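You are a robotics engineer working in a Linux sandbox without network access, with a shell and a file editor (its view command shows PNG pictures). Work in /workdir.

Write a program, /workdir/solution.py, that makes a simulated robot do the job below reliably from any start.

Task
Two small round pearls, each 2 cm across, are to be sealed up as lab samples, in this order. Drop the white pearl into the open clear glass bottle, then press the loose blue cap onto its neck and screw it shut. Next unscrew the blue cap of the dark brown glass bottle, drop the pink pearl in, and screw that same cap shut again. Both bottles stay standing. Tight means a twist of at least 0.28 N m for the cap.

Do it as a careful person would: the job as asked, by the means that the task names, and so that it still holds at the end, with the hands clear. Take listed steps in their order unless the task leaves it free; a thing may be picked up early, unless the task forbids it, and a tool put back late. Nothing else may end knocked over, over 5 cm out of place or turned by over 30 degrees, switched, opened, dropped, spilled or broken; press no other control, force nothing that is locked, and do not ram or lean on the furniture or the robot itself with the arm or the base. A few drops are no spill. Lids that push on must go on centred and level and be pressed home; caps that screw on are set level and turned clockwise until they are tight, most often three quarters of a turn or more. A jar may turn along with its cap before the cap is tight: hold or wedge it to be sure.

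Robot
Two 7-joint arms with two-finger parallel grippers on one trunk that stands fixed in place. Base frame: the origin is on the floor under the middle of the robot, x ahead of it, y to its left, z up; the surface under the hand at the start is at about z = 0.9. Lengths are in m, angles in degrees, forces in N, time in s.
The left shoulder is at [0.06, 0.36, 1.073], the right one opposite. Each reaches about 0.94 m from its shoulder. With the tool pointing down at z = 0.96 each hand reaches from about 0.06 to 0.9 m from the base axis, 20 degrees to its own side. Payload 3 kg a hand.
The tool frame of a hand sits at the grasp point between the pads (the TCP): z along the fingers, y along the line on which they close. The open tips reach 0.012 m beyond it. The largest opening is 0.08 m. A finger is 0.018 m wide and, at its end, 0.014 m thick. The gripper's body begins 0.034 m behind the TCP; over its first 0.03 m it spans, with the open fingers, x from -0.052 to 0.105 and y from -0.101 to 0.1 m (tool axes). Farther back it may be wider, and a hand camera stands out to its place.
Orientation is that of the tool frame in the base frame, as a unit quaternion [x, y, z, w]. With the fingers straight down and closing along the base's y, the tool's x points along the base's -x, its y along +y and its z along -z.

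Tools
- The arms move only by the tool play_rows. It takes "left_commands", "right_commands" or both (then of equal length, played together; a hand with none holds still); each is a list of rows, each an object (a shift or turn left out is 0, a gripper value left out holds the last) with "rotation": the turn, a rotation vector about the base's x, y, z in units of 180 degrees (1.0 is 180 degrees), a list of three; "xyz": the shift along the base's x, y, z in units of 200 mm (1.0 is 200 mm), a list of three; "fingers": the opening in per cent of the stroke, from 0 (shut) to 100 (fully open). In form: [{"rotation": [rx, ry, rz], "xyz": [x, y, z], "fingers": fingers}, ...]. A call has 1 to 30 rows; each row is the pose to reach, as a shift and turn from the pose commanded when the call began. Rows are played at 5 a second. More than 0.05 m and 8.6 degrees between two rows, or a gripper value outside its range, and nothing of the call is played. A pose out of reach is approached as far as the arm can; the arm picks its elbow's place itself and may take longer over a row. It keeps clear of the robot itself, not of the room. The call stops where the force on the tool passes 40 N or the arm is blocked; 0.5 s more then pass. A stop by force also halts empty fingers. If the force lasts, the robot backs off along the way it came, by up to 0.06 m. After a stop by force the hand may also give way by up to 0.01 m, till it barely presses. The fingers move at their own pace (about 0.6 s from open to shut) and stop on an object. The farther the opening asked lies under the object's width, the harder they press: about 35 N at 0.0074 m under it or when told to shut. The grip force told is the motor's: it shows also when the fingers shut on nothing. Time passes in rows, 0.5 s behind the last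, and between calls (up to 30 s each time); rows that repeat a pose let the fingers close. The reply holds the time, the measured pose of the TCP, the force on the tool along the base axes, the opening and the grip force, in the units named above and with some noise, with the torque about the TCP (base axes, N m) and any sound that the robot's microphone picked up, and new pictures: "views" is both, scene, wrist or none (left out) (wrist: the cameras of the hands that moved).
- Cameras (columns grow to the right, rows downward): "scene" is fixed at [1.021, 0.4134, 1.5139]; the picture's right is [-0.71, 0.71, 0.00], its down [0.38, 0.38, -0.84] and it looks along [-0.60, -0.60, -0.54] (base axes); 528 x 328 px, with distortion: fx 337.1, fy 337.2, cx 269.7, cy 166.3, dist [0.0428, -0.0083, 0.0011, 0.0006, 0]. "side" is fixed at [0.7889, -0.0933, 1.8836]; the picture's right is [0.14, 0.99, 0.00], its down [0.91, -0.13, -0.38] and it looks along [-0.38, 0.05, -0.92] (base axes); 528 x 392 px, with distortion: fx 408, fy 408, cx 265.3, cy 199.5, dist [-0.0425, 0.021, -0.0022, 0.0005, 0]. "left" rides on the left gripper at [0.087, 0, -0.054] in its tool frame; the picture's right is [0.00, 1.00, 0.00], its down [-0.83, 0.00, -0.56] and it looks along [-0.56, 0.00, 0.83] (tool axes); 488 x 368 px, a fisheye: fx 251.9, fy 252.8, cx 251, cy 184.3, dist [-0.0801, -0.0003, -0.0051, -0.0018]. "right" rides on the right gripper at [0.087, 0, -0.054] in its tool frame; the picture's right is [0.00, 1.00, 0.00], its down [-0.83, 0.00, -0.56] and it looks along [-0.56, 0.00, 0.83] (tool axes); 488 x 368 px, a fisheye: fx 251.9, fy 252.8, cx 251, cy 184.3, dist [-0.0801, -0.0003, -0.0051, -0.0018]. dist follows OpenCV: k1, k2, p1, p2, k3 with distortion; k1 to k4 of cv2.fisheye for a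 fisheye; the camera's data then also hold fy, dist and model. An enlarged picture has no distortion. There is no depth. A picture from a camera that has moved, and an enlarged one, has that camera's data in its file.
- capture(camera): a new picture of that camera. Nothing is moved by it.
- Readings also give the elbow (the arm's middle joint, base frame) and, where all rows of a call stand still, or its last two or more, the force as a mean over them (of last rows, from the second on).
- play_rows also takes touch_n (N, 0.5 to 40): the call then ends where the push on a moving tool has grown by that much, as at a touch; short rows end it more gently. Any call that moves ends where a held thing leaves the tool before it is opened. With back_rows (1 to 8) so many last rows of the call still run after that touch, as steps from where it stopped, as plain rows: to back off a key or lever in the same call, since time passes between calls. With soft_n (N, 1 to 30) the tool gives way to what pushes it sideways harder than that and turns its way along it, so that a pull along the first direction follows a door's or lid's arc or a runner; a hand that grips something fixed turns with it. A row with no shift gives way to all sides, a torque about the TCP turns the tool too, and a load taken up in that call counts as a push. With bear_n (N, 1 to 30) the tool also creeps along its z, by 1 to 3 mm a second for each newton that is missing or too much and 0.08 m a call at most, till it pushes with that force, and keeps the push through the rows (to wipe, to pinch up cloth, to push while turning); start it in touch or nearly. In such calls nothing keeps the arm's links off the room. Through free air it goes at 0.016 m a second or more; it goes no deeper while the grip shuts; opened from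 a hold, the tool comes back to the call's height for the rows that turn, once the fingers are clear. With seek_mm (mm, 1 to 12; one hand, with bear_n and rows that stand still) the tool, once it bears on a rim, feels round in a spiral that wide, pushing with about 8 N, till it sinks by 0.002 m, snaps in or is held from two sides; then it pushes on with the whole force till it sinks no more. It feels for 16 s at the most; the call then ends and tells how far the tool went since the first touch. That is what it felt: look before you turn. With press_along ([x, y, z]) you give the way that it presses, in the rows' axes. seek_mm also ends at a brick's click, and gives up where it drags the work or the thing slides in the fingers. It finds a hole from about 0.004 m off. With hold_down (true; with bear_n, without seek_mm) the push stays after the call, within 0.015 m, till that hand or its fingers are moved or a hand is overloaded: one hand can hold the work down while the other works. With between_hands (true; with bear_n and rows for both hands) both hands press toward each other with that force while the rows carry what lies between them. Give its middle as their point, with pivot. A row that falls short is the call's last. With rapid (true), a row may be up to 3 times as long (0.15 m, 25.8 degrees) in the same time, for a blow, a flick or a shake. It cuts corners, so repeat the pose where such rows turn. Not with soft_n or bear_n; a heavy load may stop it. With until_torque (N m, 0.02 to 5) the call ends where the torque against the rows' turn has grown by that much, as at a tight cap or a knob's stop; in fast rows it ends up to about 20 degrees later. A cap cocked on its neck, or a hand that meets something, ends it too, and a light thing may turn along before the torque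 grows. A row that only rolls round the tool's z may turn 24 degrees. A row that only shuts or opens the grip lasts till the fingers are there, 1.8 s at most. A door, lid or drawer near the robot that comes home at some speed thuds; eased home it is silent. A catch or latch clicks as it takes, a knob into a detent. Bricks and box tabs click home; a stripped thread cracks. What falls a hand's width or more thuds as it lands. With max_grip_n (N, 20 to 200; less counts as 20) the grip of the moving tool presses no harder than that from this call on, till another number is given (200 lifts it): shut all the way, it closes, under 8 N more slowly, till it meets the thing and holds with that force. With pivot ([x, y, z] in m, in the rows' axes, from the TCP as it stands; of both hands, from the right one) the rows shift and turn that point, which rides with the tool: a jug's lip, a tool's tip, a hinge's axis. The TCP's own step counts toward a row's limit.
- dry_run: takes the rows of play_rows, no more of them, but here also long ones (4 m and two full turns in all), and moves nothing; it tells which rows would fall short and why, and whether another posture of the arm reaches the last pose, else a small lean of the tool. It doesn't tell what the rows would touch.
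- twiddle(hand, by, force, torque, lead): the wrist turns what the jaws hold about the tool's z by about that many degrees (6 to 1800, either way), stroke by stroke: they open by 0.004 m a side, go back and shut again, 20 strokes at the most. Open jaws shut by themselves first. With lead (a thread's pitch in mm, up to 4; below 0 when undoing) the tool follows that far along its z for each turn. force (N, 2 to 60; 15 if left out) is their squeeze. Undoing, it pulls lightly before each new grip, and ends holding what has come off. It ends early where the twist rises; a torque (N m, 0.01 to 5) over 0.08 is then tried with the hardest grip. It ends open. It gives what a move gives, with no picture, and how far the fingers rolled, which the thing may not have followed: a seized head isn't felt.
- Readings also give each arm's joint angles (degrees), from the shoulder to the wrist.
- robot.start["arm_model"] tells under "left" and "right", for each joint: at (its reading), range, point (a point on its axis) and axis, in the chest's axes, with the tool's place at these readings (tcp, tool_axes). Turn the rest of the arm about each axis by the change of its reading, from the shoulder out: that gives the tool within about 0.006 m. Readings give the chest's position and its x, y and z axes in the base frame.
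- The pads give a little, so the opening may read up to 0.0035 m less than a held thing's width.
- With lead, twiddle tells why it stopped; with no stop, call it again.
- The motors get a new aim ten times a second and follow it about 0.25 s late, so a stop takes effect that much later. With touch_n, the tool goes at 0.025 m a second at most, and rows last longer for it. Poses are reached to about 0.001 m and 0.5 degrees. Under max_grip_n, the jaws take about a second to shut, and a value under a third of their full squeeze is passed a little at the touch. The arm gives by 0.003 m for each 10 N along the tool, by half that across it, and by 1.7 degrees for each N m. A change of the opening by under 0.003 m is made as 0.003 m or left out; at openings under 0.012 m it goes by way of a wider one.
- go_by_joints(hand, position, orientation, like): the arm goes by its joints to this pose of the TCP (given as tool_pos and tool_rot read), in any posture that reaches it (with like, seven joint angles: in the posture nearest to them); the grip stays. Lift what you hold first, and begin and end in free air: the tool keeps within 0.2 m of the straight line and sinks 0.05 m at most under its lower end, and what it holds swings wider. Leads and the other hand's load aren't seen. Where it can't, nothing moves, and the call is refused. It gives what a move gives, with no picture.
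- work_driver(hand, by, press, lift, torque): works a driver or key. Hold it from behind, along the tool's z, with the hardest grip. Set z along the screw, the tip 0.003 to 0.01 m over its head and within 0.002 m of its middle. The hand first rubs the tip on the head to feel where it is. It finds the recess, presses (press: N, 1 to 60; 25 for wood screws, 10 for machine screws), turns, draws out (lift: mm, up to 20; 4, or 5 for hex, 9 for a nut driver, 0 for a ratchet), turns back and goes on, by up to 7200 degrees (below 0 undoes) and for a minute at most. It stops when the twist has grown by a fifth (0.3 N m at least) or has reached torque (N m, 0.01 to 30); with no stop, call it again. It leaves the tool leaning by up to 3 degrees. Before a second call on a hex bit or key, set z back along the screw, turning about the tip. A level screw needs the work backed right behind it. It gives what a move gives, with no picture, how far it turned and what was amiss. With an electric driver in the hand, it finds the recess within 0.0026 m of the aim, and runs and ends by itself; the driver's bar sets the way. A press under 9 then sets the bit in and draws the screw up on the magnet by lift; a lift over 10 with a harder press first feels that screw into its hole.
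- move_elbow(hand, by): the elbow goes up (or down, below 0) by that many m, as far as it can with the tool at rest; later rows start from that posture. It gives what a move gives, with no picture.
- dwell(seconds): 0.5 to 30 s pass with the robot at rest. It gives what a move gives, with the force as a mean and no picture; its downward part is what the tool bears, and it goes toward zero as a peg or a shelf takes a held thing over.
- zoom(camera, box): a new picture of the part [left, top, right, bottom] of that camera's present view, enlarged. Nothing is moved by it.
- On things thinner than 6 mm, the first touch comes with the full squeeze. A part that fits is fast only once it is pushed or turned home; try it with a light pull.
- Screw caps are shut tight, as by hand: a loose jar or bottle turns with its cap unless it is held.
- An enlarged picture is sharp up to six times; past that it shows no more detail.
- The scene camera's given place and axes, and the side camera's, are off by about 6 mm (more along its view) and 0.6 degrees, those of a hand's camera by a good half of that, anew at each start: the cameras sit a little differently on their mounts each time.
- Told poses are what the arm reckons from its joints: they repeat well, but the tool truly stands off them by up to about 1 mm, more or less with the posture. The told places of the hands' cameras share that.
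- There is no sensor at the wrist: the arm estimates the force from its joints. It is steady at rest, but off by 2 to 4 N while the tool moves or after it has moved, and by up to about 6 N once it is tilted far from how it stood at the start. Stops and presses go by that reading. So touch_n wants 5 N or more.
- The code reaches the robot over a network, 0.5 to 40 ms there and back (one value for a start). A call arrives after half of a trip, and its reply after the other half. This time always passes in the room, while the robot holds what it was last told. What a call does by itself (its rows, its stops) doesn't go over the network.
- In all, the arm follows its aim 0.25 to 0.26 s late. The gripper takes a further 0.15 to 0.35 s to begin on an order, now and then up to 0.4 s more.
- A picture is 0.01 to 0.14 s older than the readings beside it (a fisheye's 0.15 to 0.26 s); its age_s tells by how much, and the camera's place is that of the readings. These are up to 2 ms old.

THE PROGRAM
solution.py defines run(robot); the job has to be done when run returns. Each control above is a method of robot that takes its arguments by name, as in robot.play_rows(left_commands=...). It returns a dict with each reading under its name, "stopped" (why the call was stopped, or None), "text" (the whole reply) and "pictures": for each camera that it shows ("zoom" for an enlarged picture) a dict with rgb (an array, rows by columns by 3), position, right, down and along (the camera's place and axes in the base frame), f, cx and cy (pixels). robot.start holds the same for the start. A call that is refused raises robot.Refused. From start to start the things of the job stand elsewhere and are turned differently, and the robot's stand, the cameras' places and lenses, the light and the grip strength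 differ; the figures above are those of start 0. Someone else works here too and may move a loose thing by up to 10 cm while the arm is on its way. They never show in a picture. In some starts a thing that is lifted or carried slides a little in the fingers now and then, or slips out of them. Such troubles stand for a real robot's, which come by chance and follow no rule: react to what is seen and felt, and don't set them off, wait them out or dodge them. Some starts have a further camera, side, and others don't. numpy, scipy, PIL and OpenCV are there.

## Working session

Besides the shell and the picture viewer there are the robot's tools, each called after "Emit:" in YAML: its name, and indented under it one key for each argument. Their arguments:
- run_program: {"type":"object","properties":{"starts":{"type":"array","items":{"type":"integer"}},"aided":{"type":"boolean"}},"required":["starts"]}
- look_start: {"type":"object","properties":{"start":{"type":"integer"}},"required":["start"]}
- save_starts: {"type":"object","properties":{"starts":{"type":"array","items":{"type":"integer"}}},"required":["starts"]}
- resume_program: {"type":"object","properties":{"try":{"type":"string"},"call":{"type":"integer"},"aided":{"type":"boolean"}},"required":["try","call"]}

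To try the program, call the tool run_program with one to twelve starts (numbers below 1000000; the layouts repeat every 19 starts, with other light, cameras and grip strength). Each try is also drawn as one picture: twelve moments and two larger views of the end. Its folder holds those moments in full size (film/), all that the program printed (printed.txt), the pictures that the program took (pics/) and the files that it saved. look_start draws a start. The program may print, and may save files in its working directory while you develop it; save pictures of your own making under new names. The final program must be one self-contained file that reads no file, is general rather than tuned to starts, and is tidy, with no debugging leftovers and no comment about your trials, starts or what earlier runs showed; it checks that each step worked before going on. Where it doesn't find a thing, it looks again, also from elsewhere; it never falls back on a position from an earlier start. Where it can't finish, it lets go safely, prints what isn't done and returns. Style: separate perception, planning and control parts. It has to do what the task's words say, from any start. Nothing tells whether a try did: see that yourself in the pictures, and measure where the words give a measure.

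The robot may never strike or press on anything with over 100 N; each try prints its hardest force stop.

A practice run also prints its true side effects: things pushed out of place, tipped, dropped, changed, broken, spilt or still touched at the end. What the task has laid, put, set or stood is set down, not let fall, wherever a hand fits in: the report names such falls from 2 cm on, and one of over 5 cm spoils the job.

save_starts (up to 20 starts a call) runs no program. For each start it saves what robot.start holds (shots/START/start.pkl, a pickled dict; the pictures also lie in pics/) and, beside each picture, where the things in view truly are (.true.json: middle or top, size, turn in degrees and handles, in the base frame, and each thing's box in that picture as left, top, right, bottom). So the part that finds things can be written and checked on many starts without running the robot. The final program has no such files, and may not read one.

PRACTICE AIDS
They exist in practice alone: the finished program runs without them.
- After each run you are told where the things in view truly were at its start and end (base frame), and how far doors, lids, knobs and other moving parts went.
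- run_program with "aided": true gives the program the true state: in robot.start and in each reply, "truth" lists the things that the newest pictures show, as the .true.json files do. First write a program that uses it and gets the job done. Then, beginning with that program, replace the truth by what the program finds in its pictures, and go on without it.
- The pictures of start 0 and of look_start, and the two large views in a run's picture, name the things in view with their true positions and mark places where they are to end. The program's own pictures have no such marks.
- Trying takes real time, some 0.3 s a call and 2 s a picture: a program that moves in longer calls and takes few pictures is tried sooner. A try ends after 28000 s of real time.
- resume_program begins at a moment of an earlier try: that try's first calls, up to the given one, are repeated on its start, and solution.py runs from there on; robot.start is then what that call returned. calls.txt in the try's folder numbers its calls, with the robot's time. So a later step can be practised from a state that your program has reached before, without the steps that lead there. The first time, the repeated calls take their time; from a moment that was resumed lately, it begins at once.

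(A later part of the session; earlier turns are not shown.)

```bash
cd /workdir; cat src/c_planning.py
```

```text
# ------------------------------------------------------------------------------------------------ planning

FULLY_OPEN = 0.08
OVER_BOTTLES = BOTTLE_TOP + 0.08  # TCP height at which a hand and its load pass over the bottles
CLUTTER_TOP = TABLE + 0.03
EASY_REACH = 0.72  # level distance from a shoulder
BETWEEN_ARMS = np.array([0.61, 0.0])  # the place that both arms reach best
HOLD_HEIGHT = TABLE + 0.058
TWIST_HEIGHT = CAP_SHUT + 0.011  # the cap's upper edge stays well within the pads, where it can't catch on them
LOOKOUTS = ((0.5, 0.25, 180), (0.62, 0.1, 110), (0.62, 0.1, 250))  # ahead of a shoulder, inward of it, camera's side
TILT_RANGE = (-25, 55)  # of a hand that holds a cap on the table
CAP_IN_HAND = np.array([0, 0, 0.007])  # where a cap's middle is meant to be, in the tool frame
HALF_STROKE = 35  # a hand on the cap can turn this far either way without meeting the holding hand's camera


def angle_about(axis, a, b):
    sine = np.cross(a, b) @ axis
    cosine = (a * b).sum(-1) - (a @ axis) * (b @ axis)
    return np.degrees(np.arctan2(sine, cosine))


def two_turns(outer, inner, a, b):
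    """Angles about two axes that take direction a to b: both solutions stacked, NaN where there is none."""
    a, b = np.broadcast_arrays(unit(a), unit(b))
    cos = outer @ inner
    normal = np.cross(outer, inner)
    alpha = (b @ outer - cos * (a @ inner)) / (1 - cos ** 2)
    beta = (a @ inner - cos * (b @ outer)) / (1 - cos ** 2)
    rest = (1 - alpha ** 2 - beta ** 2 - 2 * alpha * beta * cos) / (normal @ normal)
    gamma = np.sqrt(np.where(rest >= 0, rest, np.nan))[:, None]
    flat = alpha[:, None] * outer + beta[:, None] * inner
    between = np.concatenate([flat + gamma * normal, flat - gamma * normal])
    return angle_about(outer, between, np.tile(b, (2, 1))), angle_about(inner, np.tile(a, (2, 1)), between)


def spaced(a, b, step):
    """Evenly spaced values from a to b, at most `step` apart in each coordinate."""
    return np.linspace(a, b, int(np.ceil(np.abs(np.subtract(b, a)).max() / step)) + 1)


def pointing(azimuth, tilt=0):
    """Tool axes with the camera out toward `azimuth` and the fingers down, or tilted up that way (90 is level)."""
    return turn(UP, azimuth + 180) @ turn((0, 1, 0), 180 + tilt)


def azimuth_of(direction):
    return np.degrees(np.arctan2(direction[1], direction[0]))


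class Arm:
    """Kinematics of one arm, and balls that cover its links."""

    def __init__(self, start, side):
        model = start["arm_model"][side]
        axes, origin = np.array(start["chest axes"], float), np.array(start["chest position"], float)
        self.side = side
        self.at = np.array(model["at"], float)
        self.low, self.high = np.array(model["range"], float).T
        self.point = origin + np.array(model["point"]) @ axes
        self.axis = unit(np.array(model["axis"]) @ axes)
        self.tcp = origin + np.array(model["tcp"]) @ axes
        self.rot = Rotation.from_matrix((np.array(model["tool_axes"]) @ axes).T).as_matrix()
        self.shoulder = self.point[0]
        self.link, self.centres, self.radii = self._cover()
        parked = self.postures(self.shoulder + (0.42, 0.1 * self.shoulder[1], 0.25), pointing(180))
        self.rest = parked[np.abs(parked[:, [0, 2, 4]]).sum(1).argmin()]

    def _cover(self):
        shoulder, bend, elbow, wrist = self.point[[0, 2, 3, 4]]
        fore = self.axis[4] * np.sign(self.axis[4] @ (wrist - elbow))
        out, z = self.axis[5] * np.sign(self.axis[0] @ UP), self.rot[:, 2]
        rods = [(2, shoulder, 0.25 * shoulder + 0.75 * bend, 0.06),
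                (2, 0.25 * shoulder + 0.75 * bend, elbow, 0.065),
                (3, elbow - 0.055 * self.axis[3], elbow + 0.055 * self.axis[3], 0.06),
                (3, elbow, wrist - 0.3 * fore, 0.065),
                (4, wrist - 0.3 * fore, wrist - 0.22 * fore, 0.058),
                (4, wrist - 0.2 * fore + 0.03 * out, wrist - 0.1 * fore + 0.08 * out, 0.045),
                (4, wrist - 0.1 * fore + 0.085 * out, wrist + 0.085 * out, 0.042),
                (4, wrist + 0.075 * out, wrist + 0.04 * out, 0.058),
                (5, wrist + 0.02 * out, wrist - 0.005 * out, 0.055),
                (5, wrist, self.tcp - 0.21 * z, 0.05),
                (5, self.tcp - 0.25 * z, self.tcp - 0.14 * z, 0.047)]
        balls = [(link, centre, radius) for link, a, b, radius in rods for centre in spaced(a, b, 0.6 * radius)]
        return map(np.array, zip(*balls))

    def links(self, q):
        """Turn and shift of each link from where the model has it, for an array of postures."""
        q = np.atleast_2d(q)
        rot, shift = np.tile(np.eye(3), (len(q), 1, 1)), np.zeros((len(q), 3))
        rots, shifts = [], []
        for k in range(7):
            step = turn(self.axis[k], q[:, k] - self.at[k])
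            shift = shift + apply(rot, self.point[k] - step @ self.point[k])
            rot = rot @ step
            rots.append(rot)
            shifts.append(shift)
        return np.stack(rots, 1), np.stack(shifts, 1)

    def tool(self, q):
        rots, shifts = self.links(q)
        return rots[:, 6] @ self.tcp + shifts[:, 6], rots[:, 6] @ self.rot

    def body(self, q):
        rots, shifts = self.links(q)
        return apply(rots[:, self.link], self.centres) + shifts[:, self.link]

    def slack(self, q, swing=0):
        """Degrees to the nearest joint limit or to a straight elbow, with the last joint swinging either way."""
        play = np.minimum(q - self.low, self.high - q)
        play[..., 6] -= swing
        return np.minimum(play.min(-1), q[..., 3] - 27)

    def postures(self, pos, rot):
        """The postures that reach a pose, one set for every few degrees of the last joint."""
        shoulder, elbow, wrist, flange = self.point[[0, 3, 4, 6]]
        axis = self.axis
        d7 = np.arange(self.low[6], self.high[6], 2.0) - self.at[6]
        whole = rot @ self.rot.T
        r6 = whole @ turn(axis[6], -d7)
        moved = pos + whole @ (flange - self.tcp) + r6 @ (wrist - flange)
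        upper, lower = np.linalg.norm(shoulder - elbow), np.linalg.norm(wrist - elbow)
        cos = (upper ** 2 + lower ** 2 - ((moved - shoulder) ** 2).sum(1)) / (2 * upper * lower)
        d7, r6, moved, cos = (values[np.abs(cos) < 1] for values in (d7, r6, moved, cos))
        folded = angle_about(axis[3], wrist - elbow, shoulder - elbow)
        d4 = folded - np.sign(folded) * np.degrees(np.arccos(cos))
        r4 = turn(axis[3], d4)
        from_forearm = apply(r4.swapaxes(1, 2), shoulder - elbow) + elbow - wrist
        d5, d6 = two_turns(axis[4], axis[5], apply(r6.swapaxes(1, 2), shoulder - moved), from_forearm)
        r3 = np.tile(r6, (2, 1, 1)) @ (np.tile(r4, (2, 1, 1)) @ turn(axis[4], d5) @ turn(axis[5], d6)).swapaxes(1, 2)
        d1, d2 = two_turns(axis[0], axis[1], axis[2], r3 @ axis[2])
        rest = (turn(axis[0], d1) @ turn(axis[1], d2)).swapaxes(1, 2) @ np.tile(r3, (2, 1, 1))
        d3 = angle_about(axis[2], axis[1], rest @ axis[1])
        q = self.at + np.c_[d1, d2, d3, np.tile(d4, 4), np.tile(d5, 2), np.tile(d6, 2), np.tile(d7, 4)]
        q = (q - self.low) % 360 + self.low
        return q[self.slack(q) > 0]


def hand_boxes(opening):
    """Boxes (low and high corner, in tool axes) that cover a hand: four for the body, four for the fingers."""
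    body = [((-0.022, -0.103, -0.07), (0.022, 0.103, -0.035)),
            ((-0.036, -0.103, -0.142), (0.036, 0.103, -0.07)),
            ((-0.052, -0.017, -0.086), (-0.022, 0.017, -0.045)),
            ((0.036, -0.013, -0.095), (0.111, 0.013, -0.05))]
    fingers = [((-0.009, way * opening / 2, back), (0.009, way * (opening / 2 + thick), back + 0.024))
               for way in (-1, 1) for back, thick in ((-0.012, 0.016), (-0.036, 0.026))]
    return np.sort(np.array(body + fingers), axis=1)


@lru_cache
def hand_points(opening):
    """Points on the surface of the hand's body, and of its fingers."""
    groups = []
    for low, high in hand_boxes(opening):
        points = np.array(list(product(*(spaced(a, b, 0.015) for a, b in zip(low, high)))))
        groups.append(points[(np.isclose(points, low) | np.isclose(points, high)).any(1)])
    return np.vstack(groups[:4]), np.vstack(groups[4:])


def corner_gap(across, up):
    """Distance from an upright column, given the distances from its side and from its top."""
    return np.hypot(np.maximum(across, 0), np.maximum(up, 0)) + np.minimum(np.maximum(across, up), 0)


def distance_from(mask):
    return cv2.distanceTransform((~mask).astype(np.uint8), cv2.DIST_L2, 5) * WORK_AREA.step


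@dataclass
class Room:
    """What one arm has to keep clear of."""
    from_clutter: np.ndarray  # level distance, over the work area
    columns: list  # (place, radius, top) of the known things
    other: Arm
    other_posture: np.ndarray
    failed_ways: list  # others are preferred to these, so that a retry doesn't meet the same trouble

    def gaps(self, points, radius):
        """Least distances of each set of balls from the table, the things on it, the other arm and its hand."""
        z = points[..., 2]
        things = corner_gap(WORK_AREA.read(self.from_clutter, points) - 0.003, z - CLUTTER_TOP)
        for place, size, top in self.columns:
            across = np.linalg.norm(points[..., :2] - place[:2], axis=-1) - size
            things = np.minimum(things, corner_gap(across, z - top) - 0.003)
        balls = cdist(points.reshape(-1, 3), self.other.body(self.other_posture)[0]) - self.other.radii
        arm = balls.min(1).reshape(z.shape) - 0.015
        hand = np.full(z.shape, np.inf)
        near = arm < 0.2
        pos, rot = (part[0] for part in self.other.tool(self.other_posture))
        local, boxes = ((points[near] - pos) @ rot)[:, None], hand_boxes(FULLY_OPEN)
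        outside = np.maximum(np.maximum(boxes[:, 0] - local, local - boxes[:, 1]), 0)
        hand[near] = np.linalg.norm(outside, axis=-1).min(1) - 0.001
        return np.stack([(gap - radius).min(-1) for gap in (z - TABLE, things, arm, hand)], -1)

    def hand_gaps(self, pos, rot, opening):
        """Gaps of the hand's body and fingers at each of some poses."""
        return np.concatenate([self.gaps(pos[:, None] + points @ rot.swapaxes(-1, -2), margin)
                               for points, margin in zip(hand_points(opening), (0.003, 0))], -1)

    def arm_gaps(self, arm, q):
        return self.gaps(arm.body(q), arm.radii + 0.005)


@dataclass(eq=False)
class Thing:
    name: str
    look: Look
    width: float
    dark_glass: bool = None  # bottles only
    on_table: bool = True  # it belongs to the things that should show on the table
    place: np.ndarray = None  # where it was last seen there
    axis: np.ndarray = field(default_factory=UP.copy)  # and how it lay

    @property
    def is_bottle(self):
        return self.dark_glass is not None

    @property
    def is_upright(self):
        return self.axis[2] > 0.5

    @property
    def centre(self):
        return at_height(self.place, self.look.height_at(self.axis))

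    def note(self, seen):
        self.look, self.place, self.axis = seen.look, seen.place, seen.look.axis(seen, self.axis)

    def lies_like(self, other):
        return apart(self.place, other.place) < 0.012 and self.axis @ other.axis > np.cos(np.radians(15))

    def columns(self):
        if self.is_bottle:
            return [(self.place, BOTTLE_RADIUS, BOTTLE_SHOULDER + 0.005), (self.place, CAP_RADIUS, BOTTLE_TOP + 0.011)]
        return [(self.place, self.width / 2, 2 * self.centre[2] - TABLE)]


@dataclass
class Grasp:
    """How a cap sits between the fingers, in the tool frame."""
    centre: np.ndarray
    axis: np.ndarray

    @property
    def tilt(self):
        """The hand's tilt at which the cap is upright."""
        return np.degrees(np.arctan2(self.axis[0], -self.axis[2]))


@dataclass
class Table:
    """What is known of the table: the things of the job, and level distances from all else and from its edge."""
    things: list
    from_clutter: np.ndarray
    from_edge: np.ndarray
    failed_ways: list = field(default_factory=list)

    def lying_about(self, but=None):
        return [thing for thing in self.things if thing.on_table and thing.place is not None and thing is not but]

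    def supposing(self, thing, place):
        """The table as it would be with a thing upright at another place, or taken away (None)."""
        return replace(self, things=[replace(t, place=place, axis=UP) if t is thing else t for t in self.things])

    def named(self, name):
        return next(thing for thing in self.things if thing.name == name)

    def is_taken(self, place, but):
        """Whether a bottle or a pearl other than this thing is known to be at a place."""
        return any(apart(thing.place, place) < thing.width / 2
                   for thing in self.lying_about(but) if thing.look is not LOOSE_CAP)

    def columns(self, but=None):
        return [column for thing in self.lying_about(but) for column in thing.columns()]

    def chart(self, views):
        """Map the clutter: all that covers the table top and isn't one of the things, or hidden behind them."""
        bare, top = map_table(views)
        hidden = [hidden_by(view, self.columns()) for view in views]
        bare |= np.all(hidden, 0) | np.any(hidden, 0) & (self.from_clutter > 0)
        self.from_clutter, self.from_edge = distance_from(without_specks(top & ~bare)), distance_from(~top)

    def room(self, other, other_posture, but=None):
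        return Room(self.from_clutter, self.columns(but), other, other_posture, self.failed_ways)

    def from_things(self, but=None):
        return np.min([np.linalg.norm(WORK_AREA.xy - thing.place, axis=-1) - thing.width / 2
                       for thing in self.lying_about(but)], 0)

    def free_spots(self, thing, near):
        """Places with bare table round them for this thing, the roomiest and nearest to `near` first."""
        room = np.min([self.from_clutter, self.from_edge, self.from_things(but=thing) - 0.03], 0)
        xy, room = WORK_AREA.xy[::15, ::15].reshape(-1, 2), room[::15, ::15].ravel()
        cost = np.linalg.norm(xy - near[:2], axis=1) - 3 * np.minimum(room, 0.1)
        return [xy[k] for k in np.argsort(cost) if room[k] > thing.width / 2 + 0.025]

    def in_free_line(self, thing, spots):
        """Those of the spots to which a thing can go straight over bare table."""
        room = np.min([self.from_clutter, self.from_edge, self.from_things(but=thing)], 0) - thing.width / 2
        return [spot for spot in spots if (WORK_AREA.read(room, spaced(thing.place, spot, 0.01)[3:]) > 0.012).all()]


def crowding(gaps):
    """A cost that grows as gaps shrink below three centimetres, and is endless where one closes."""
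    cost = 2 * np.maximum(1 - gaps / 0.03, 0) ** 2 + 4 * np.maximum(1 - gaps / 0.006, 0) ** 2
    return np.where(gaps > 0, cost, np.inf).sum(-1)


@dataclass
class Way:
    """A hand's approach at one orientation: from the first stop, in free air, straight on through the others."""
    arm: Arm
    rot: np.ndarray
    stops: np.ndarray
    opening: float
    cost: float = 0.0
    swing: float = 0.0  # the hand is to turn this far either way at the last stop
    postures: np.ndarray = None

    def shifted(self, offset):
        return replace(self, stops=self.stops + at_height(offset, 0))

    def is_like(self, other):
        return (self.arm is other.arm and np.linalg.norm(self.stops[-1] - other.stops[-1]) < 0.02
                and np.abs(self.rot - other.rot).max() < 0.4)


def posture_chains(way):
    """Each posture at the way's first stop, with those that the arm passes from there by the least joint motion."""
    path = np.vstack([way.stops[:1]] + [spaced(a, b, 0.06)[1:] for a, b in zip(way.stops, way.stops[1:])])
    passed = []
    for pos in path:
        postures = way.arm.postures(pos, way.rot)
        if not len(postures):
            return np.empty((0, len(path), 7))
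        passed.append(postures[cdist(passed[-1], postures).argmin(1)] if passed else postures)
    chains = np.stack(passed, 1)
    return chains[np.abs(np.diff(chains, axis=1)).max((1, 2)) < 25]


def rated(way, room, limit=np.inf):
    """The way with its best postures and its full cost. None if it can't be gone, or only above the limit."""
    arm, chains = way.arm, posture_chains(way)
    slack = arm.slack(chains, way.swing).min(1)
    strain = np.abs(chains[:, 0] - arm.rest) @ [1, 1, 1, 0.3, 0.6, 0.3, 0.2] / 100
    costs = way.cost + 3 * sum(map(way.is_like, room.failed_ways))
    costs = costs + np.where(slack > 4, strain + 3 * np.maximum(1 - slack / 25, 0) ** 2, np.inf)
    if not (costs < limit).any():
        return None
    path = np.vstack([spaced(a, b, 0.03) for a, b in zip(way.stops, way.stops[1:])])
    swings = turn(UP, spaced(-way.swing, way.swing, 20)) @ way.rot
    costs += crowding(np.minimum(room.hand_gaps(path, way.rot, way.opening).min(0),
                                 room.hand_gaps(way.stops[-1:], swings, way.opening).min(0)))
    best = [k for k in np.argsort(costs)[:60:2] if costs[k] < limit]
    if not best:
        return None
    gaps = room.arm_gaps(arm, chains[best].reshape(-1, 7)).reshape(len(best), chains.shape[1], -1)
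    costs = costs[best] + crowding(gaps.min(1))
    return replace(way, cost=costs.min(), postures=chains[best[costs.argmin()]]) if costs.min() < limit else None


def cheapest(ways, room, count=1):
    """Up to `count` ways that can be gone, the cheapest first."""
    found = []
    for way in sorted(ways, key=lambda w: w.cost):
        limit = found[-1].cost if len(found) == count else np.inf
        if way.cost < limit and (way := rated(way, room, limit)):
            found = sorted(found + [way], key=lambda w: w.cost)[:count]
    return found


def from_above(arm, rot, stops, opening, cost=0.0, swing=0.0, height=OVER_BOTTLES):
    """Ways down through these stops: from straight above them, and from nearer to the shoulder."""
    top = at_height(stops[0], height)
    inward = unit((arm.shoulder - top) * (1, 1, 0))
    return [Way(arm, rot, np.array([top + pull * inward, *stops]), opening, cost + 20 * pull, swing)
            for pull in (0, 0.04)]


def fingers_over(point, azimuth, tilt, lift):
    """The pose that has the middle of the pads' lowest corner region on a point, and the tips `lift` under it."""
    rot = pointing(azimuth, tilt)
    lean = np.radians(tilt)
    across = -0.011 * np.sin(lean)
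    lowest = 0.012 * np.cos(lean) + 0.009 * abs(np.sin(lean))
    along = (lowest - lift + across * np.sin(lean)) / np.cos(lean)
    return point - rot @ (across, 0, along), rot


def pearl_ways(arm, centre, opening, pause):
    """Ways that bring the pads' ends to a pearl's middle, upright or, to reach farther, leaning."""
    ways = []
    for azimuth, tilt in product(range(0, 360, 15), (0, 15, -15, 30, 45)):
        pos, rot = fingers_over(centre, azimuth, tilt, 0.004)
        ways += from_above(arm, rot, [pos + pause * UP, pos], opening, cost=abs(tilt) / 12)
    return ways


def cap_ways(arm, centre, rot, in_hand=CAP_IN_HAND, cost=0.0):
    pos = centre - rot @ in_hand
    return from_above(arm, rot, [pos + 0.055 * UP, pos], 0.066, cost)


def pick_ways(arm, thing):
    """Ways to take a pearl or a cap from the table; a fallen cap so that the hand can then tilt it toward upright."""
    if thing.look is not LOOSE_CAP:
        return pearl_ways(arm, thing.centre, 0.04, pause=0.04)
    if abs(thing.axis[2]) < 0.5:
        options = product((azimuth_of(thing.axis), azimuth_of(-thing.axis)), range(TILT_RANGE[0], 50, 10))
    else:
        options = product(range(0, 360, 15), [0] if thing.is_upright else [TILT_RANGE[0], TILT_RANGE[0] + 10])
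    ways = []
    for rot in (pointing(*option) for option in options):
        tilt = Grasp(CAP_IN_HAND, thing.axis @ rot).tilt
        lean_left = abs(tilt - np.clip(tilt, *TILT_RANGE))
        ways += cap_ways(arm, thing.centre, rot, cost=max(lean_left - 25, 0) / 2)
    return ways


def put_ways(arm, thing, spot, grasp):
    """Ways to set a pearl or a cap on the table; the cap as near to upright as the hand can tilt."""
    if thing.look is not LOOSE_CAP:
        return pearl_ways(arm, at_height(spot, thing.look.height), 0.04, pause=0.04)
    ways = []
    for azimuth, lean in product(range(0, 360, 15), (0, np.clip(grasp.tilt, -20, 20))):
        rot = pointing(azimuth, np.clip(grasp.tilt - lean, *TILT_RANGE))
        centre = at_height(spot, LOOSE_CAP.height_at(rot @ grasp.axis))
        ways += cap_ways(arm, centre, rot, grasp.centre, cost=abs(lean))
    return ways


def drop_ways(arm, place):
    """Ways that bring a pearl just over a bottle's mouth."""
    return pearl_ways(arm, at_height(place, BOTTLE_TOP + 0.009), 0.03, pause=0.016)


def peek_ways(arm, place, camera):
    """Ways that have the camera, which is at this point of the tool frame, straight over a bottle's mouth."""
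    ways = []
    for azimuth, tilt in product(range(0, 360, 30), (0, 15)):
        rot = pointing(azimuth, -tilt)
        pos = at_height(place - (rot @ camera)[:2], OVER_BOTTLES)
        ways.append(Way(arm, rot, np.array([pos, pos + 0.001 * UP]), FULLY_OPEN, tilt / 15))
    return ways


def lookout_way(arm, ahead, inward, azimuth):
    pos = arm.shoulder + (ahead, -inward * np.sign(arm.shoulder[1]), 0.17)
    return Way(arm, pointing(azimuth), np.array([pos, pos + 0.001 * UP]), FULLY_OPEN)


def calibration_ways(arm, place):
    """Ways to look at a bottle's top from two heights with the hand turned far either way: over it or short of it."""
    inward = unit(arm.shoulder[:2] - place)
    options = [(0, azimuth, swing, cost) for azimuth in range(0, 360, 30) for swing, cost in ((90, 0), (60, 1))]
    options += [(short, azimuth_of(inward), 90, 30 * short) for short in (0.05, 0.1, 0.15)]
    ways = []
    for short, azimuth, swing, cost in options:
        stops = [at_height(place + short * inward, BOTTLE_TOP + z) for z in (0.09, 0.04)]
        ways += from_above(arm, pointing(azimuth), stops, FULLY_OPEN, cost, swing, BOTTLE_TOP + 0.1)
    return ways


def hold_ways(arm, place):
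    """Ways that lower a level hand behind a bottle and then take it round the body."""
    ways = []
    for azimuth, (back, cost) in product(range(-135, 136, 5), ((0.035, 0), (0.015, 1))):
        rot = pointing(azimuth, 86)
        ahead = unit(rot[:, 2] * (1, 1, 0))
        pos = at_height(place, HOLD_HEIGHT) - 0.004 * ahead
        behind = pos - back * ahead
        stops = [at_height(pos - 0.035 * ahead, BOTTLE_TOP + 0.11), at_height(behind, BOTTLE_TOP + 0.03), behind, pos]
        ways.append(Way(arm, rot, np.array(stops), FULLY_OPEN, cost))
    return ways


def twist_ways(arm, place, hold_rot):
    """Ways down onto a held bottle's cap, with the camera away from the holding hand."""
    stops = [at_height(place, TWIST_HEIGHT + z) for z in (0.03, 0)]
    return from_above(arm, pointing(azimuth_of(hold_rot[:, 2])), stops, 0.06, swing=HALF_STROKE)


def carry_ways(arm, bottle, spot):
    """Ways that take a bottle by its cap or its neck and carry it, barely lifted, to another spot."""
    height = CAP_SHUT + (CAP_IN_HAND[2] if bottle.look is CAPPED_BOTTLE else 0)
    stops = [at_height(bottle.place, CAP_SHUT + 0.037), at_height(bottle.place, height), at_height(spot, height)]
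    stops.append(at_height(spot, OVER_BOTTLES - 0.03))
    return [way for azimuth in range(0, 360, 15) for way in from_above(arm, pointing(azimuth), stops, 0.066)]


def least_costly(ways):
    return min(filter(None, ways), key=lambda way: way.cost, default=None)


def for_either_arm(table, arms, thing, ways):
    """The best of the ways to a thing that `ways` gives for either arm, with the other one parked; or None."""
    return least_costly(way for arm, other in (arms, arms[::-1])
                        for way in cheapest(ways(arm), table.room(other, other.rest, thing)))


def best_pick(table, arms, thing):
    return for_either_arm(table, arms, thing, lambda arm: pick_ways(arm, thing))


def best_carry(table, arms, bottle, spot):
    return for_either_arm(table, arms, bottle, lambda arm: carry_ways(arm, bottle, spot))


def work_cost(table, hold, worker, bottle):
    """What it costs the other arm to work a held bottle's top and to fetch a loose cap; endless if it can't."""
    tasks = [(twist_ways(worker, bottle.place, hold.rot), bottle)]
    tasks += [(pick_ways(worker, thing), thing) for thing in table.lying_about() if thing.look is LOOSE_CAP]
    cost = 0
    for ways, thing in tasks:
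        found = cheapest(ways, table.room(hold.arm, hold.postures[-1], thing))
        if not found:
            return np.inf
        cost += found[0].cost
    return cost


def plan_hold(table, holder, worker, bottle):
    """The best way for one arm to hold a bottle while the other works; None if there is none."""
    choices = []
    for way in cheapest(hold_ways(holder, bottle.place), table.room(worker, worker.rest, bottle), count=30):
        if (work := work_cost(table, way, worker, bottle)) < np.inf:
            choices.append(replace(way, cost=way.cost + work))
        if len(choices) == 4:
            break
    return least_costly(choices)


def best_hold(table, arms, bottle):
    """The better of the two arms' holds; None if neither has one."""
    return least_costly(plan_hold(table, *pair, bottle) for pair in (arms, arms[::-1]))


def spots_for(table, arm, thing, near):
    """Free spots within an arm's easy reach; of two that are as roomy, first the one more toward the other arm."""
    spots = table.free_spots(thing, (near[:2] + BETWEEN_ARMS) / 2)
    return [spot for spot in spots if apart(spot, arm.shoulder) < EASY_REACH][:100]


def handy_spots(spots, table, arms, bottle, cap):
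    """Those of the spots from which the cap can be fetched while this bottle is held."""
    holds = [(plan_hold(table.supposing(cap, None), *pair, bottle), pair[1]) for pair in (arms, arms[::-1])]
    for spot in spots:
        after = table.supposing(cap, spot)
        if any(hold and work_cost(after, hold, worker, bottle) < np.inf
               and rated(hold, after.room(worker, worker.rest, bottle)) for hold, worker in holds):
            yield spot


def plan_carry(table, arms, bottle, near, plan_next):
    """A way to carry a bottle to a free spot near a place, such that `plan_next` then finds a way on the table."""
    spots = [spot for spot in table.free_spots(bottle, near) if apart(spot, bottle.place) > 0.025]
    choices = []
    for spot in sorted(table.in_free_line(bottle, spots), key=lambda spot: apart(spot, near))[:36]:
        way = best_carry(table, arms, bottle, spot)
        if way and (then := plan_next(table.supposing(bottle, spot))):
            choices.append(replace(way, cost=way.cost + then.cost + 20 * apart(spot, bottle.place)))
        if len(choices) == 4:
            break
    return least_costly(choices)


def plan_carry_to_hold(table, arms, bottle, cap):
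    """A way to carry a bottle to where it can be held and worked; if need be, once the loose cap is moved too."""
    def hold(after):
        return best_hold(after, arms, after.named(bottle.name))

    near = (bottle.place + BETWEEN_ARMS) / 2
    way = plan_carry(table, arms, bottle, near, hold)
    if way is None and cap.on_table:
        way = plan_carry(table, arms, bottle, near, lambda after: hold(after.supposing(cap, None)))
    return way


def plan_carry_off(table, arms, bottles, thing):
    """A bottle and a way to carry it so far from a thing that this can be picked up, if need be after the other too."""
    nearer, farther = sorted(bottles, key=lambda bottle: apart(bottle.place, thing.place))
    for bottle, later in ((nearer, None), (farther, None), (nearer, farther), (farther, nearer)):
        def pick(after):
            return best_pick(after.supposing(later, None), arms, thing)

        near = bottle.place + 0.03 * unit(bottle.place - thing.place)
        if pick(table.supposing(bottle, None)) and (way := plan_carry(table, arms, bottle, near, pick)):
            return bottle, way
    return None


def plan_return(table, arms, bottle, home):
    """A way to carry a bottle back to where it stood, or if need be to a spot a little short of that."""
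    spots = [home + short * unit(bottle.place - home) for short in (0, 0.01, 0.02, 0.03)]
    ways = (best_carry(table, arms, bottle, spot) for spot in table.in_free_line(bottle, spots))
    return next(filter(None, ways), None)


def route(arm, room, start, goal, opening):
    """Postures that take the arm from start to goal by its joints, clear of the room. None if none is found."""
    def raised(q, degrees):
        return q - np.array([0, degrees, 0, 0, 0, 0, 0])

    def gaps(q):
        return np.c_[room.hand_gaps(*arm.tool(q), opening), room.arm_gaps(arm, q)].min(0)

    middle = (start + goal) / 2
    detours = [[]]
    for degrees in (8, 16, 30):
        detours += [[raised(middle, degrees)], [raised(start, degrees), raised(goal, degrees)]]
    detours += [[arm.rest], [raised(start, 20), arm.rest, raised(goal, 20)]]
    scatter = np.random.default_rng(0).normal(size=(200, 7)) * np.linspace(8, 30, 200)[:, None]
    detours += [[via] for via in raised(middle, 10) + scatter if arm.slack(via) > 3]

    wanted = np.minimum(gaps(np.array([start, goal])) - 0.003, 0.03)
    best, least_lack = None, 0.02
    for detour in detours:
        legs = list(zip([start] + detour, detour + [goal]))
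        path = np.vstack([spaced(a, b, 4) for a, b in legs])
        left = gaps(path)
        lack = (wanted - left).max()
        if lack < least_lack and (left > np.minimum(wanted, 0.005)).all() and arm.slack(path[1:]).min() > 0:
            best, least_lack = legs, lack
        if least_lack <= 0:
            break
    return best and [a + (b - a) * t for a, b in best
                     for t in spaced(0, 1, 60 / max(60, np.abs(b - a)[:6].max()))[1:]]
```

```bash
cd /workdir; awk -F'[][ ]' '$2>=508 && $2<=540' runs/036_start43/log.txt | cut -c1-260; cat dev/tail.py; ls runs/036_start43 runs/036_start43/film
```

```text
[509 602s] see mouth exp [0.6623 0.0677] range 0.15 [0.6624 0.0676] dz -0.0 sh 0.90  true [0.662, 0.068, 0.968] tilt 0 ERR [ 0.4 -0.4]
[509 602s] << approach cost 7.2 az 95 tilt 86
[510 607s] pl l [0.6593, 0.1065, 0.9583] yaw 94.7 F [3.0, -1.8, -3.2] Tz -0.55 -0.06 w 0.0799 g 0.1   {'touch_n': 10}   
[510 607s] >> has_moved brown bottle
[510 607s] >> search brown bottle
[512 607s] see mouth exp [0.6624 0.0676] range 0.64 [0.6645 0.0655] dz 1.2 sh 0.77  true [0.662, 0.068, 0.968] tilt 0 ERR [ 2.5 -2.5]
[513 609s] pl l [0.6623, 0.0713, 0.9578] yaw 95.1 F [1.8, -0.2, -3.3] Tz -0.61 -0.02 w 0.0799 g 0.2   {'touch_n': 10}   
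[514 610s] pl l [0.6621, 0.0712, 0.9573] yaw 95.1 F [1.3, -2.1, -4.9] Tz -0.55 -0.02 w 0.0683 g 29.7   {'max_grip_n': 200}   
[514 610s] >> pick right cap
[514 610s] >> approach right cap
[515 612s] pl r [0.4808, -0.3954, 1.3223] yaw 0.1 F [0.4, 2.1, 2.2] Tz -0.55 -0.02 w 0.0678 g 0.0      
[516 615s] go r [0.6314, -0.2313, 1.1163] yaw 29.9 F [-3.3, 0.2, 0.2] Tz -0.31 -0.09 w 0.0678 g 0.0 q [5, 5, 8, 106, -1, 69, -17]     
[518 616s] see cap exp [ 0.6315 -0.231 ] range 0.28 [ 0.6294 -0.2303] dz 0.3 sh 1.00 axis [0. 0. 1.] true [0.63, -0.23, 0.913] tilt 0 ERR [-0.6 -0.3]
[519 617s] pl r [0.6295, -0.2305, 0.9744] yaw 29.9 F [-3.0, -0.3, 2.9] Tz -0.34 -0.14 w 0.0678 g 0.1      
[521 618s] see cap exp [ 0.6294 -0.2303] range 0.15 [ 0.6292 -0.2307] dz -0.5 sh 0.99 axis [0. 0. 1.] true [0.63, -0.23, 0.913] tilt 0 ERR [-0.8 -0.7]
[521 618s] << approach cost 1.6 az 30 tilt -0
[522 622s] pl r [0.6293, -0.2306, 0.9199] yaw 29.9 F [-1.4, -0.9, 1.8] Tz -0.54 0.01 w 0.0678 g 0.0   {'touch_n': 10}   
[523 624s] pl r [0.6295, -0.2307, 0.9197] yaw 30.4 F [-1.7, -1.0, 2.1] Tz -0.54 0.01 w 0.047 g 18.0 in [-1  0  7] t0 y150   {'max_grip_n': 20}   
[524 625s] pl r [0.629, -0.2301, 0.9758] yaw 30.4 F [-1.3, 0.8, 1.0] Tz -0.58 -0.2 w 0.047 g 18.0 in [-1  1  7] t0 y150      
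[525 627s] pl r [0.631, -0.2313, 1.1157] yaw 30.4 F [-1.4, 0.1, 2.6] Tz -0.59 -0.14 w 0.047 g 18.1 in [-1  0  7] t0 y150      
[525 627s] >> approach right brown bottle
[526 630s] go r [0.6619, 0.0672, 1.1163] yaw 95.1 F [-1.5, -1.3, 0.0] Tz -0.47 -0.17 w 0.047 g 17.7 in [-1  1  6] t0 y-145 q [34, 39, 3, 55, -2, 86, -59]     
[528 631s] see mouth exp [0.6624 0.0676] range 0.17 [0.6687 0.0593] dz 7.2 sh 0.64  true [0.664, 0.067, 0.974] tilt 10 ERR [ 4.7 -7.7]
[529 632s] pl r [0.6686, 0.0595, 1.0706] yaw 94.9 F [-0.2, 0.8, 0.7] Tz -0.5 -0.15 w 0.047 g 18.0 in [-1  1  7] t0 y-145      
[529 632s] << approach cost 2.7 az 95 tilt -0
[529 632s] >> seat right brown bottle
[531 633s] inhand True [-0.4  0.5  6.8] tilt 0.3 true [-0.5  0.4  6.3] tilt 0
[532 634s] pl r [0.6695, 0.0589, 1.0623] yaw 95.6 F [-2.1, 0.9, 1.1] Tz -0.34 -0.03 w 0.047 g 17.5 in [-1  0  6] t0 y-145      
[533 635s] pl r [0.6695, 0.0589, 1.0612] yaw 95.1 F [-2.1, 0.4, 3.2] Tz -0.3 -0.19 w 0.047 g 17.9 in [-1  0  7] t0 y-145      
[534 638s] pl r [0.6687, 0.0594, 1.058] yaw 95.1 F [-5.4, -1.5, 11.0] Tz -0.27 -0.04 w 0.047 g 17.8 in [-1  1  7] t1 y-145   {'bear_n': 12}   
[535 654s] pl r [0.6662, 0.0563, 1.053] yaw 94.9 F [-5.2, 2.8, 9.6] Tz -0.52 -0.08 w 0.047 g 18.0 in [-1  0  6] t7 y-146   {'bear_n': 12, 'seek_mm': 5}   
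[535 654s] PRINT Trying to screw the brown bottle shut again: the cap does not go down over the neck.
[535 654s] >> let_go
[536 655s] pl r [0.6696, 0.0566, 1.0648] yaw 94.9 F [-0.5, -0.3, -0.9] Tz -0.41 -0.08 w 0.047 g 17.7 in [0 1 6] t8 y-146      
[537 656s] pl r [0.6622, 0.0674, 1.1163] yaw 95.0 F [-1.0, -1.2, 1.2] Tz -0.39 -0.21 w 0.047 g 18.4 in [-1  0  6] t8 y-146      
[537 656s] >> put_down right
[539 657s] inhand True [-0.2  0.6  6.7] tilt -7.1 true [0.2 0.3 5.5] tilt 8
[540 662s] go r [0.63, -0.2313, 1.1155] yaw 45.0 F [-2.0, 0.3, 2.6] Tz -0.63 -0.18 w 0.047 g 18.0 in [-1  0  6] t0 y164 q [1, 1, 11, 112, 4, 61, -35]     


# development logging
import pickle as _pk, time as _tm, traceback as _tb
_LOG = open("log.txt", "w")
_ST = {"n": 0, "truth": [], "t": 0, "looks": [], "seen": []}
_NAMES = {id(WHITE_PEARL): "white", id(PINK_PEARL): "pink", id(LOOSE_CAP): "cap", id(CAPPED_BOTTLE): "capped", id(OPEN_BOTTLE): "mouth", id(BOTTLED_PEARL): "inside"}
def _log(*a):
    print("[%d %.0fs]" % (_ST["n"], _ST["t"]), *a, file=_LOG, flush=True)
def _true(place, names):
    c = [t for t in _ST["truth"] if "centre" in t and t["name"] in names]
    return min(c, key=lambda t: apart(t["centre"], place), default=None)
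def _near(pos):
    return [(t["name"][:3], t["centre"], t["yaw"], t["tilt"]) for t in (_true(pos, [n]) for n in ("cap", "lab bottle")) if t and apart(t["centre"], pos) < 0.1]
class _Spy:
    def __init__(s, robot):
        s._r = robot; s.start = robot.start; s.Refused = robot.Refused
        for c in SIDES:
            if c not in s.start["pictures"]: s.start["pictures"][c] = robot.capture(camera=c)["pictures"][c]
    def __getattr__(s, name):
        def call(**kw):
            try:
                r = getattr(s._r, name)(**kw)
            except s.Refused as e:
                _log("REFUSED", name, e); raise
            _ST["n"] += 1; _ST["t"] = r.get("time_s", _ST["t"])
            if "truth" in r: _ST["truth"] = r["truth"]
            for t in r.get("truth", []):
                if "centre" in t and t["name"] in ("cap", "lab bottle", "coin pearl"): _ST["seen"].append((_ST["n"], t["name"], t["centre"], t["tilt"], t["yaw"]))
            if name in ("play_rows", "go_by_joints"):
                h = kw.get("hand") or ("left" if "left_commands" in kw else "right")
                R = Rotation.from_quat(r[h + "_tool_rot"]).as_matrix()
                opt = {k: v for k, v in kw.items() if k not in ("hand", "position", "orientation", "like", "left_commands", "right_commands")}
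                held = [t for t in r.get("truth", []) if "centre" in t and t["name"] in ("cap", "coin pearl") and np.linalg.norm(np.subtract(t["centre"], r[h + "_tool_pos"])) < 0.03 and r[h + "_grasp_force"] > 5]
                _log(name[:2], h[0], r[h + "_tool_pos"], "yaw %.1f" % np.degrees(np.arctan2(-R[0, 1], R[1, 1])), "F", r[h + "_wrist_force"], "Tz", r["left_ft_torque"][2], r["right_ft_torque"][2], "w", r[h + "_width"], "g", r[h + "_grasp_force"],
                     *["in %s t%d y%d" % ((1000 * np.subtract(t["centre"], r[h + "_tool_pos"]) @ R).round().astype(int), t["tilt"], t["yaw"]) for t in held],
                     ("q %s" % np.round(r[h + "_joint angles"]).astype(int).tolist()) if "like" in kw else "", ("OFF %s" % np.round(kw["like"]).astype(int).tolist()) if "like" in kw and np.abs(np.subtract(kw["like"], r[h + "_joint angles"])).max() > 15 else "",
                     opt or "", r.get("heard") or "", ("STOP " + r["stopped"][:150]) if r["stopped"] else "", {k: v for k, v in r.items() if "short" in k or "seek" in k or "sank" in k} or "")
            return r
        return call
def _wrap(cls, name, show=None):
    f = getattr(cls, name)
    def g(self, *a, **k):
        _log(">>", name, *[x.name if isinstance(x, Thing) else x.side for x in a if isinstance(x, (Thing, Hand))])
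        r = f(self, *a, **k)
        if show: _log("<<", name, show(self, r, *a))
        return r
    setattr(cls, name, g)
for _n in ("survey", "search", "pick", "put_down", "drop", "hold", "close", "seat", "uncap", "let_go", "carry", "peek", "take_off", "stand_up", "has_moved"):
    _wrap(Job, _n)
_wrap(Job, "calibrate", lambda s, r, h: "%s %s" % ((h.mount[:3] * 1000).round(1), np.degrees(h.mount[3:]).round(2)))
_wrap(Job, "tighten", lambda s, r, *a: "%s %s" % (r, _near(a[0].pos)))
_wrap(Job, "regrip", lambda s, r, *a: "idle %.2f %s" % (r, _near(a[0].pos)))
def _after_approach(s, r, hand, thing, *a):
    if hand.load in (s.white, s.pink):
        v = hand.close_view(hand.pos, 0.03)
        _ST["looks"].append(dict(call=_ST["n"], picture=v.picture, gain=v.gain, origin=v.origin, axes=v.axes, look="held_" + _NAMES[id(hand.load.look)], expected=hand.pos, rot=hand.rot, found=None, truth=_true(hand.pos, ["coin pearl"])))
    return "cost %.1f az %.0f tilt %.0f" % (r.cost, np.degrees(np.arctan2(-r.rot[0, 1], r.rot[1, 1])), np.degrees(np.arcsin(np.clip(r.rot[2, 0], -1, 1))))
_wrap(Job, "approach", _after_approach)
_measure = measure
_vi = View.__init__
def _view_init(s, picture, mount, gain=1):
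    _vi(s, picture, mount, gain); s.gain = gain
View.__init__ = _view_init
def measure(view, look, expected, within):
    c = _measure(view, look, expected, within)
    n = _NAMES.get(id(look), "?")
    t = _true(expected, {"white": ["coin pearl"], "pink": ["coin pearl"], "inside": ["coin pearl"], "mouth": ["lab bottle"]}.get(n, ["cap"]))
    if t and apart(t["centre"], expected) > 0.12: t = None
    _ST["looks"].append(dict(call=_ST["n"], picture=view.picture, gain=view.gain, origin=view.origin, axes=view.axes, look=n, expected=expected, within=within, found=c and c.centre, truth=t))
    _log("see", n, "exp", np.round(expected[:2], 4), "range %.2f" % np.linalg.norm(view.origin - expected), "NONE" if c is None else "%s dz %.1f sh %.2f" % (c.place.round(4), 1000 * c.rise, c.share), "axis %s" % look.axis(c, UP).round(2) if c and n == "cap" else "",
         "" if t is None else "true %s tilt %s" % (t["centre"], t["tilt"]), "" if t is None or c is None else "ERR %s" % (1000 * (c.place - t["centre"][:2])).round(1))
    return c
_grasp = Job.check_grasp
def _check_grasp(self, hand):
    close = hand.close_view
    views = []
    hand.close_view = lambda *a: views.append(close(*a)) or views[-1]
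    r = _grasp(self, hand)
    del hand.close_view
    t = _true(hand.pos, ["cap"]); v = views[0]
    _ST["looks"].append(dict(call=_ST["n"], picture=v.picture, gain=v.gain, origin=v.origin, axes=v.axes, look="inhand", expected=hand.pos, rot=hand.rot, found=r or None, truth=t))
    _log("inhand", r, (1000 * hand.grasp.centre).round(1), "tilt %.1f" % hand.grasp.tilt, "" if t is None else "true %s tilt %s" % ((1000 * (t["centre"] - hand.pos) @ hand.rot).round(1), t["tilt"]))
    return r
Job.check_grasp = _check_grasp
_print = print
def _main(robot):
    Job(robot).run()
def run(robot):
    def both(*a, **k):
        _print(*a, **k)
        if "file" not in k: _log("PRINT", *a)
    globals()["print"] = both
    t0 = _tm.time()
    try:
        _main(_Spy(robot))
    except Exception:
        both(_tb.format_exc())
    for l in _ST["looks"]:
        l["picture"] = {k: v for k, v in l["picture"].items()}
        l["picture"]["rgb"] = cv2.imencode(".png", l["picture"]["rgb"])[1]
    _pk.dump(_ST, open("looks.pkl", "wb"))
    _print("calls", _ST["n"], "robot time", _ST["t"], "real %.0f" % (_tm.time() - t0))
runs/036_start43:
calls.txt
film
film.png
log.txt
looks.pkl
pics
printed.txt
solution.py

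runs/036_start43/film:
00_0s.png
01_36s.png
02_73s.png
03_111s.png
04_157s.png
05_218s.png
06_304s.png
07_433s.png
08_597s.png
09_698s.png
10_817s.png
11_928s.png
```

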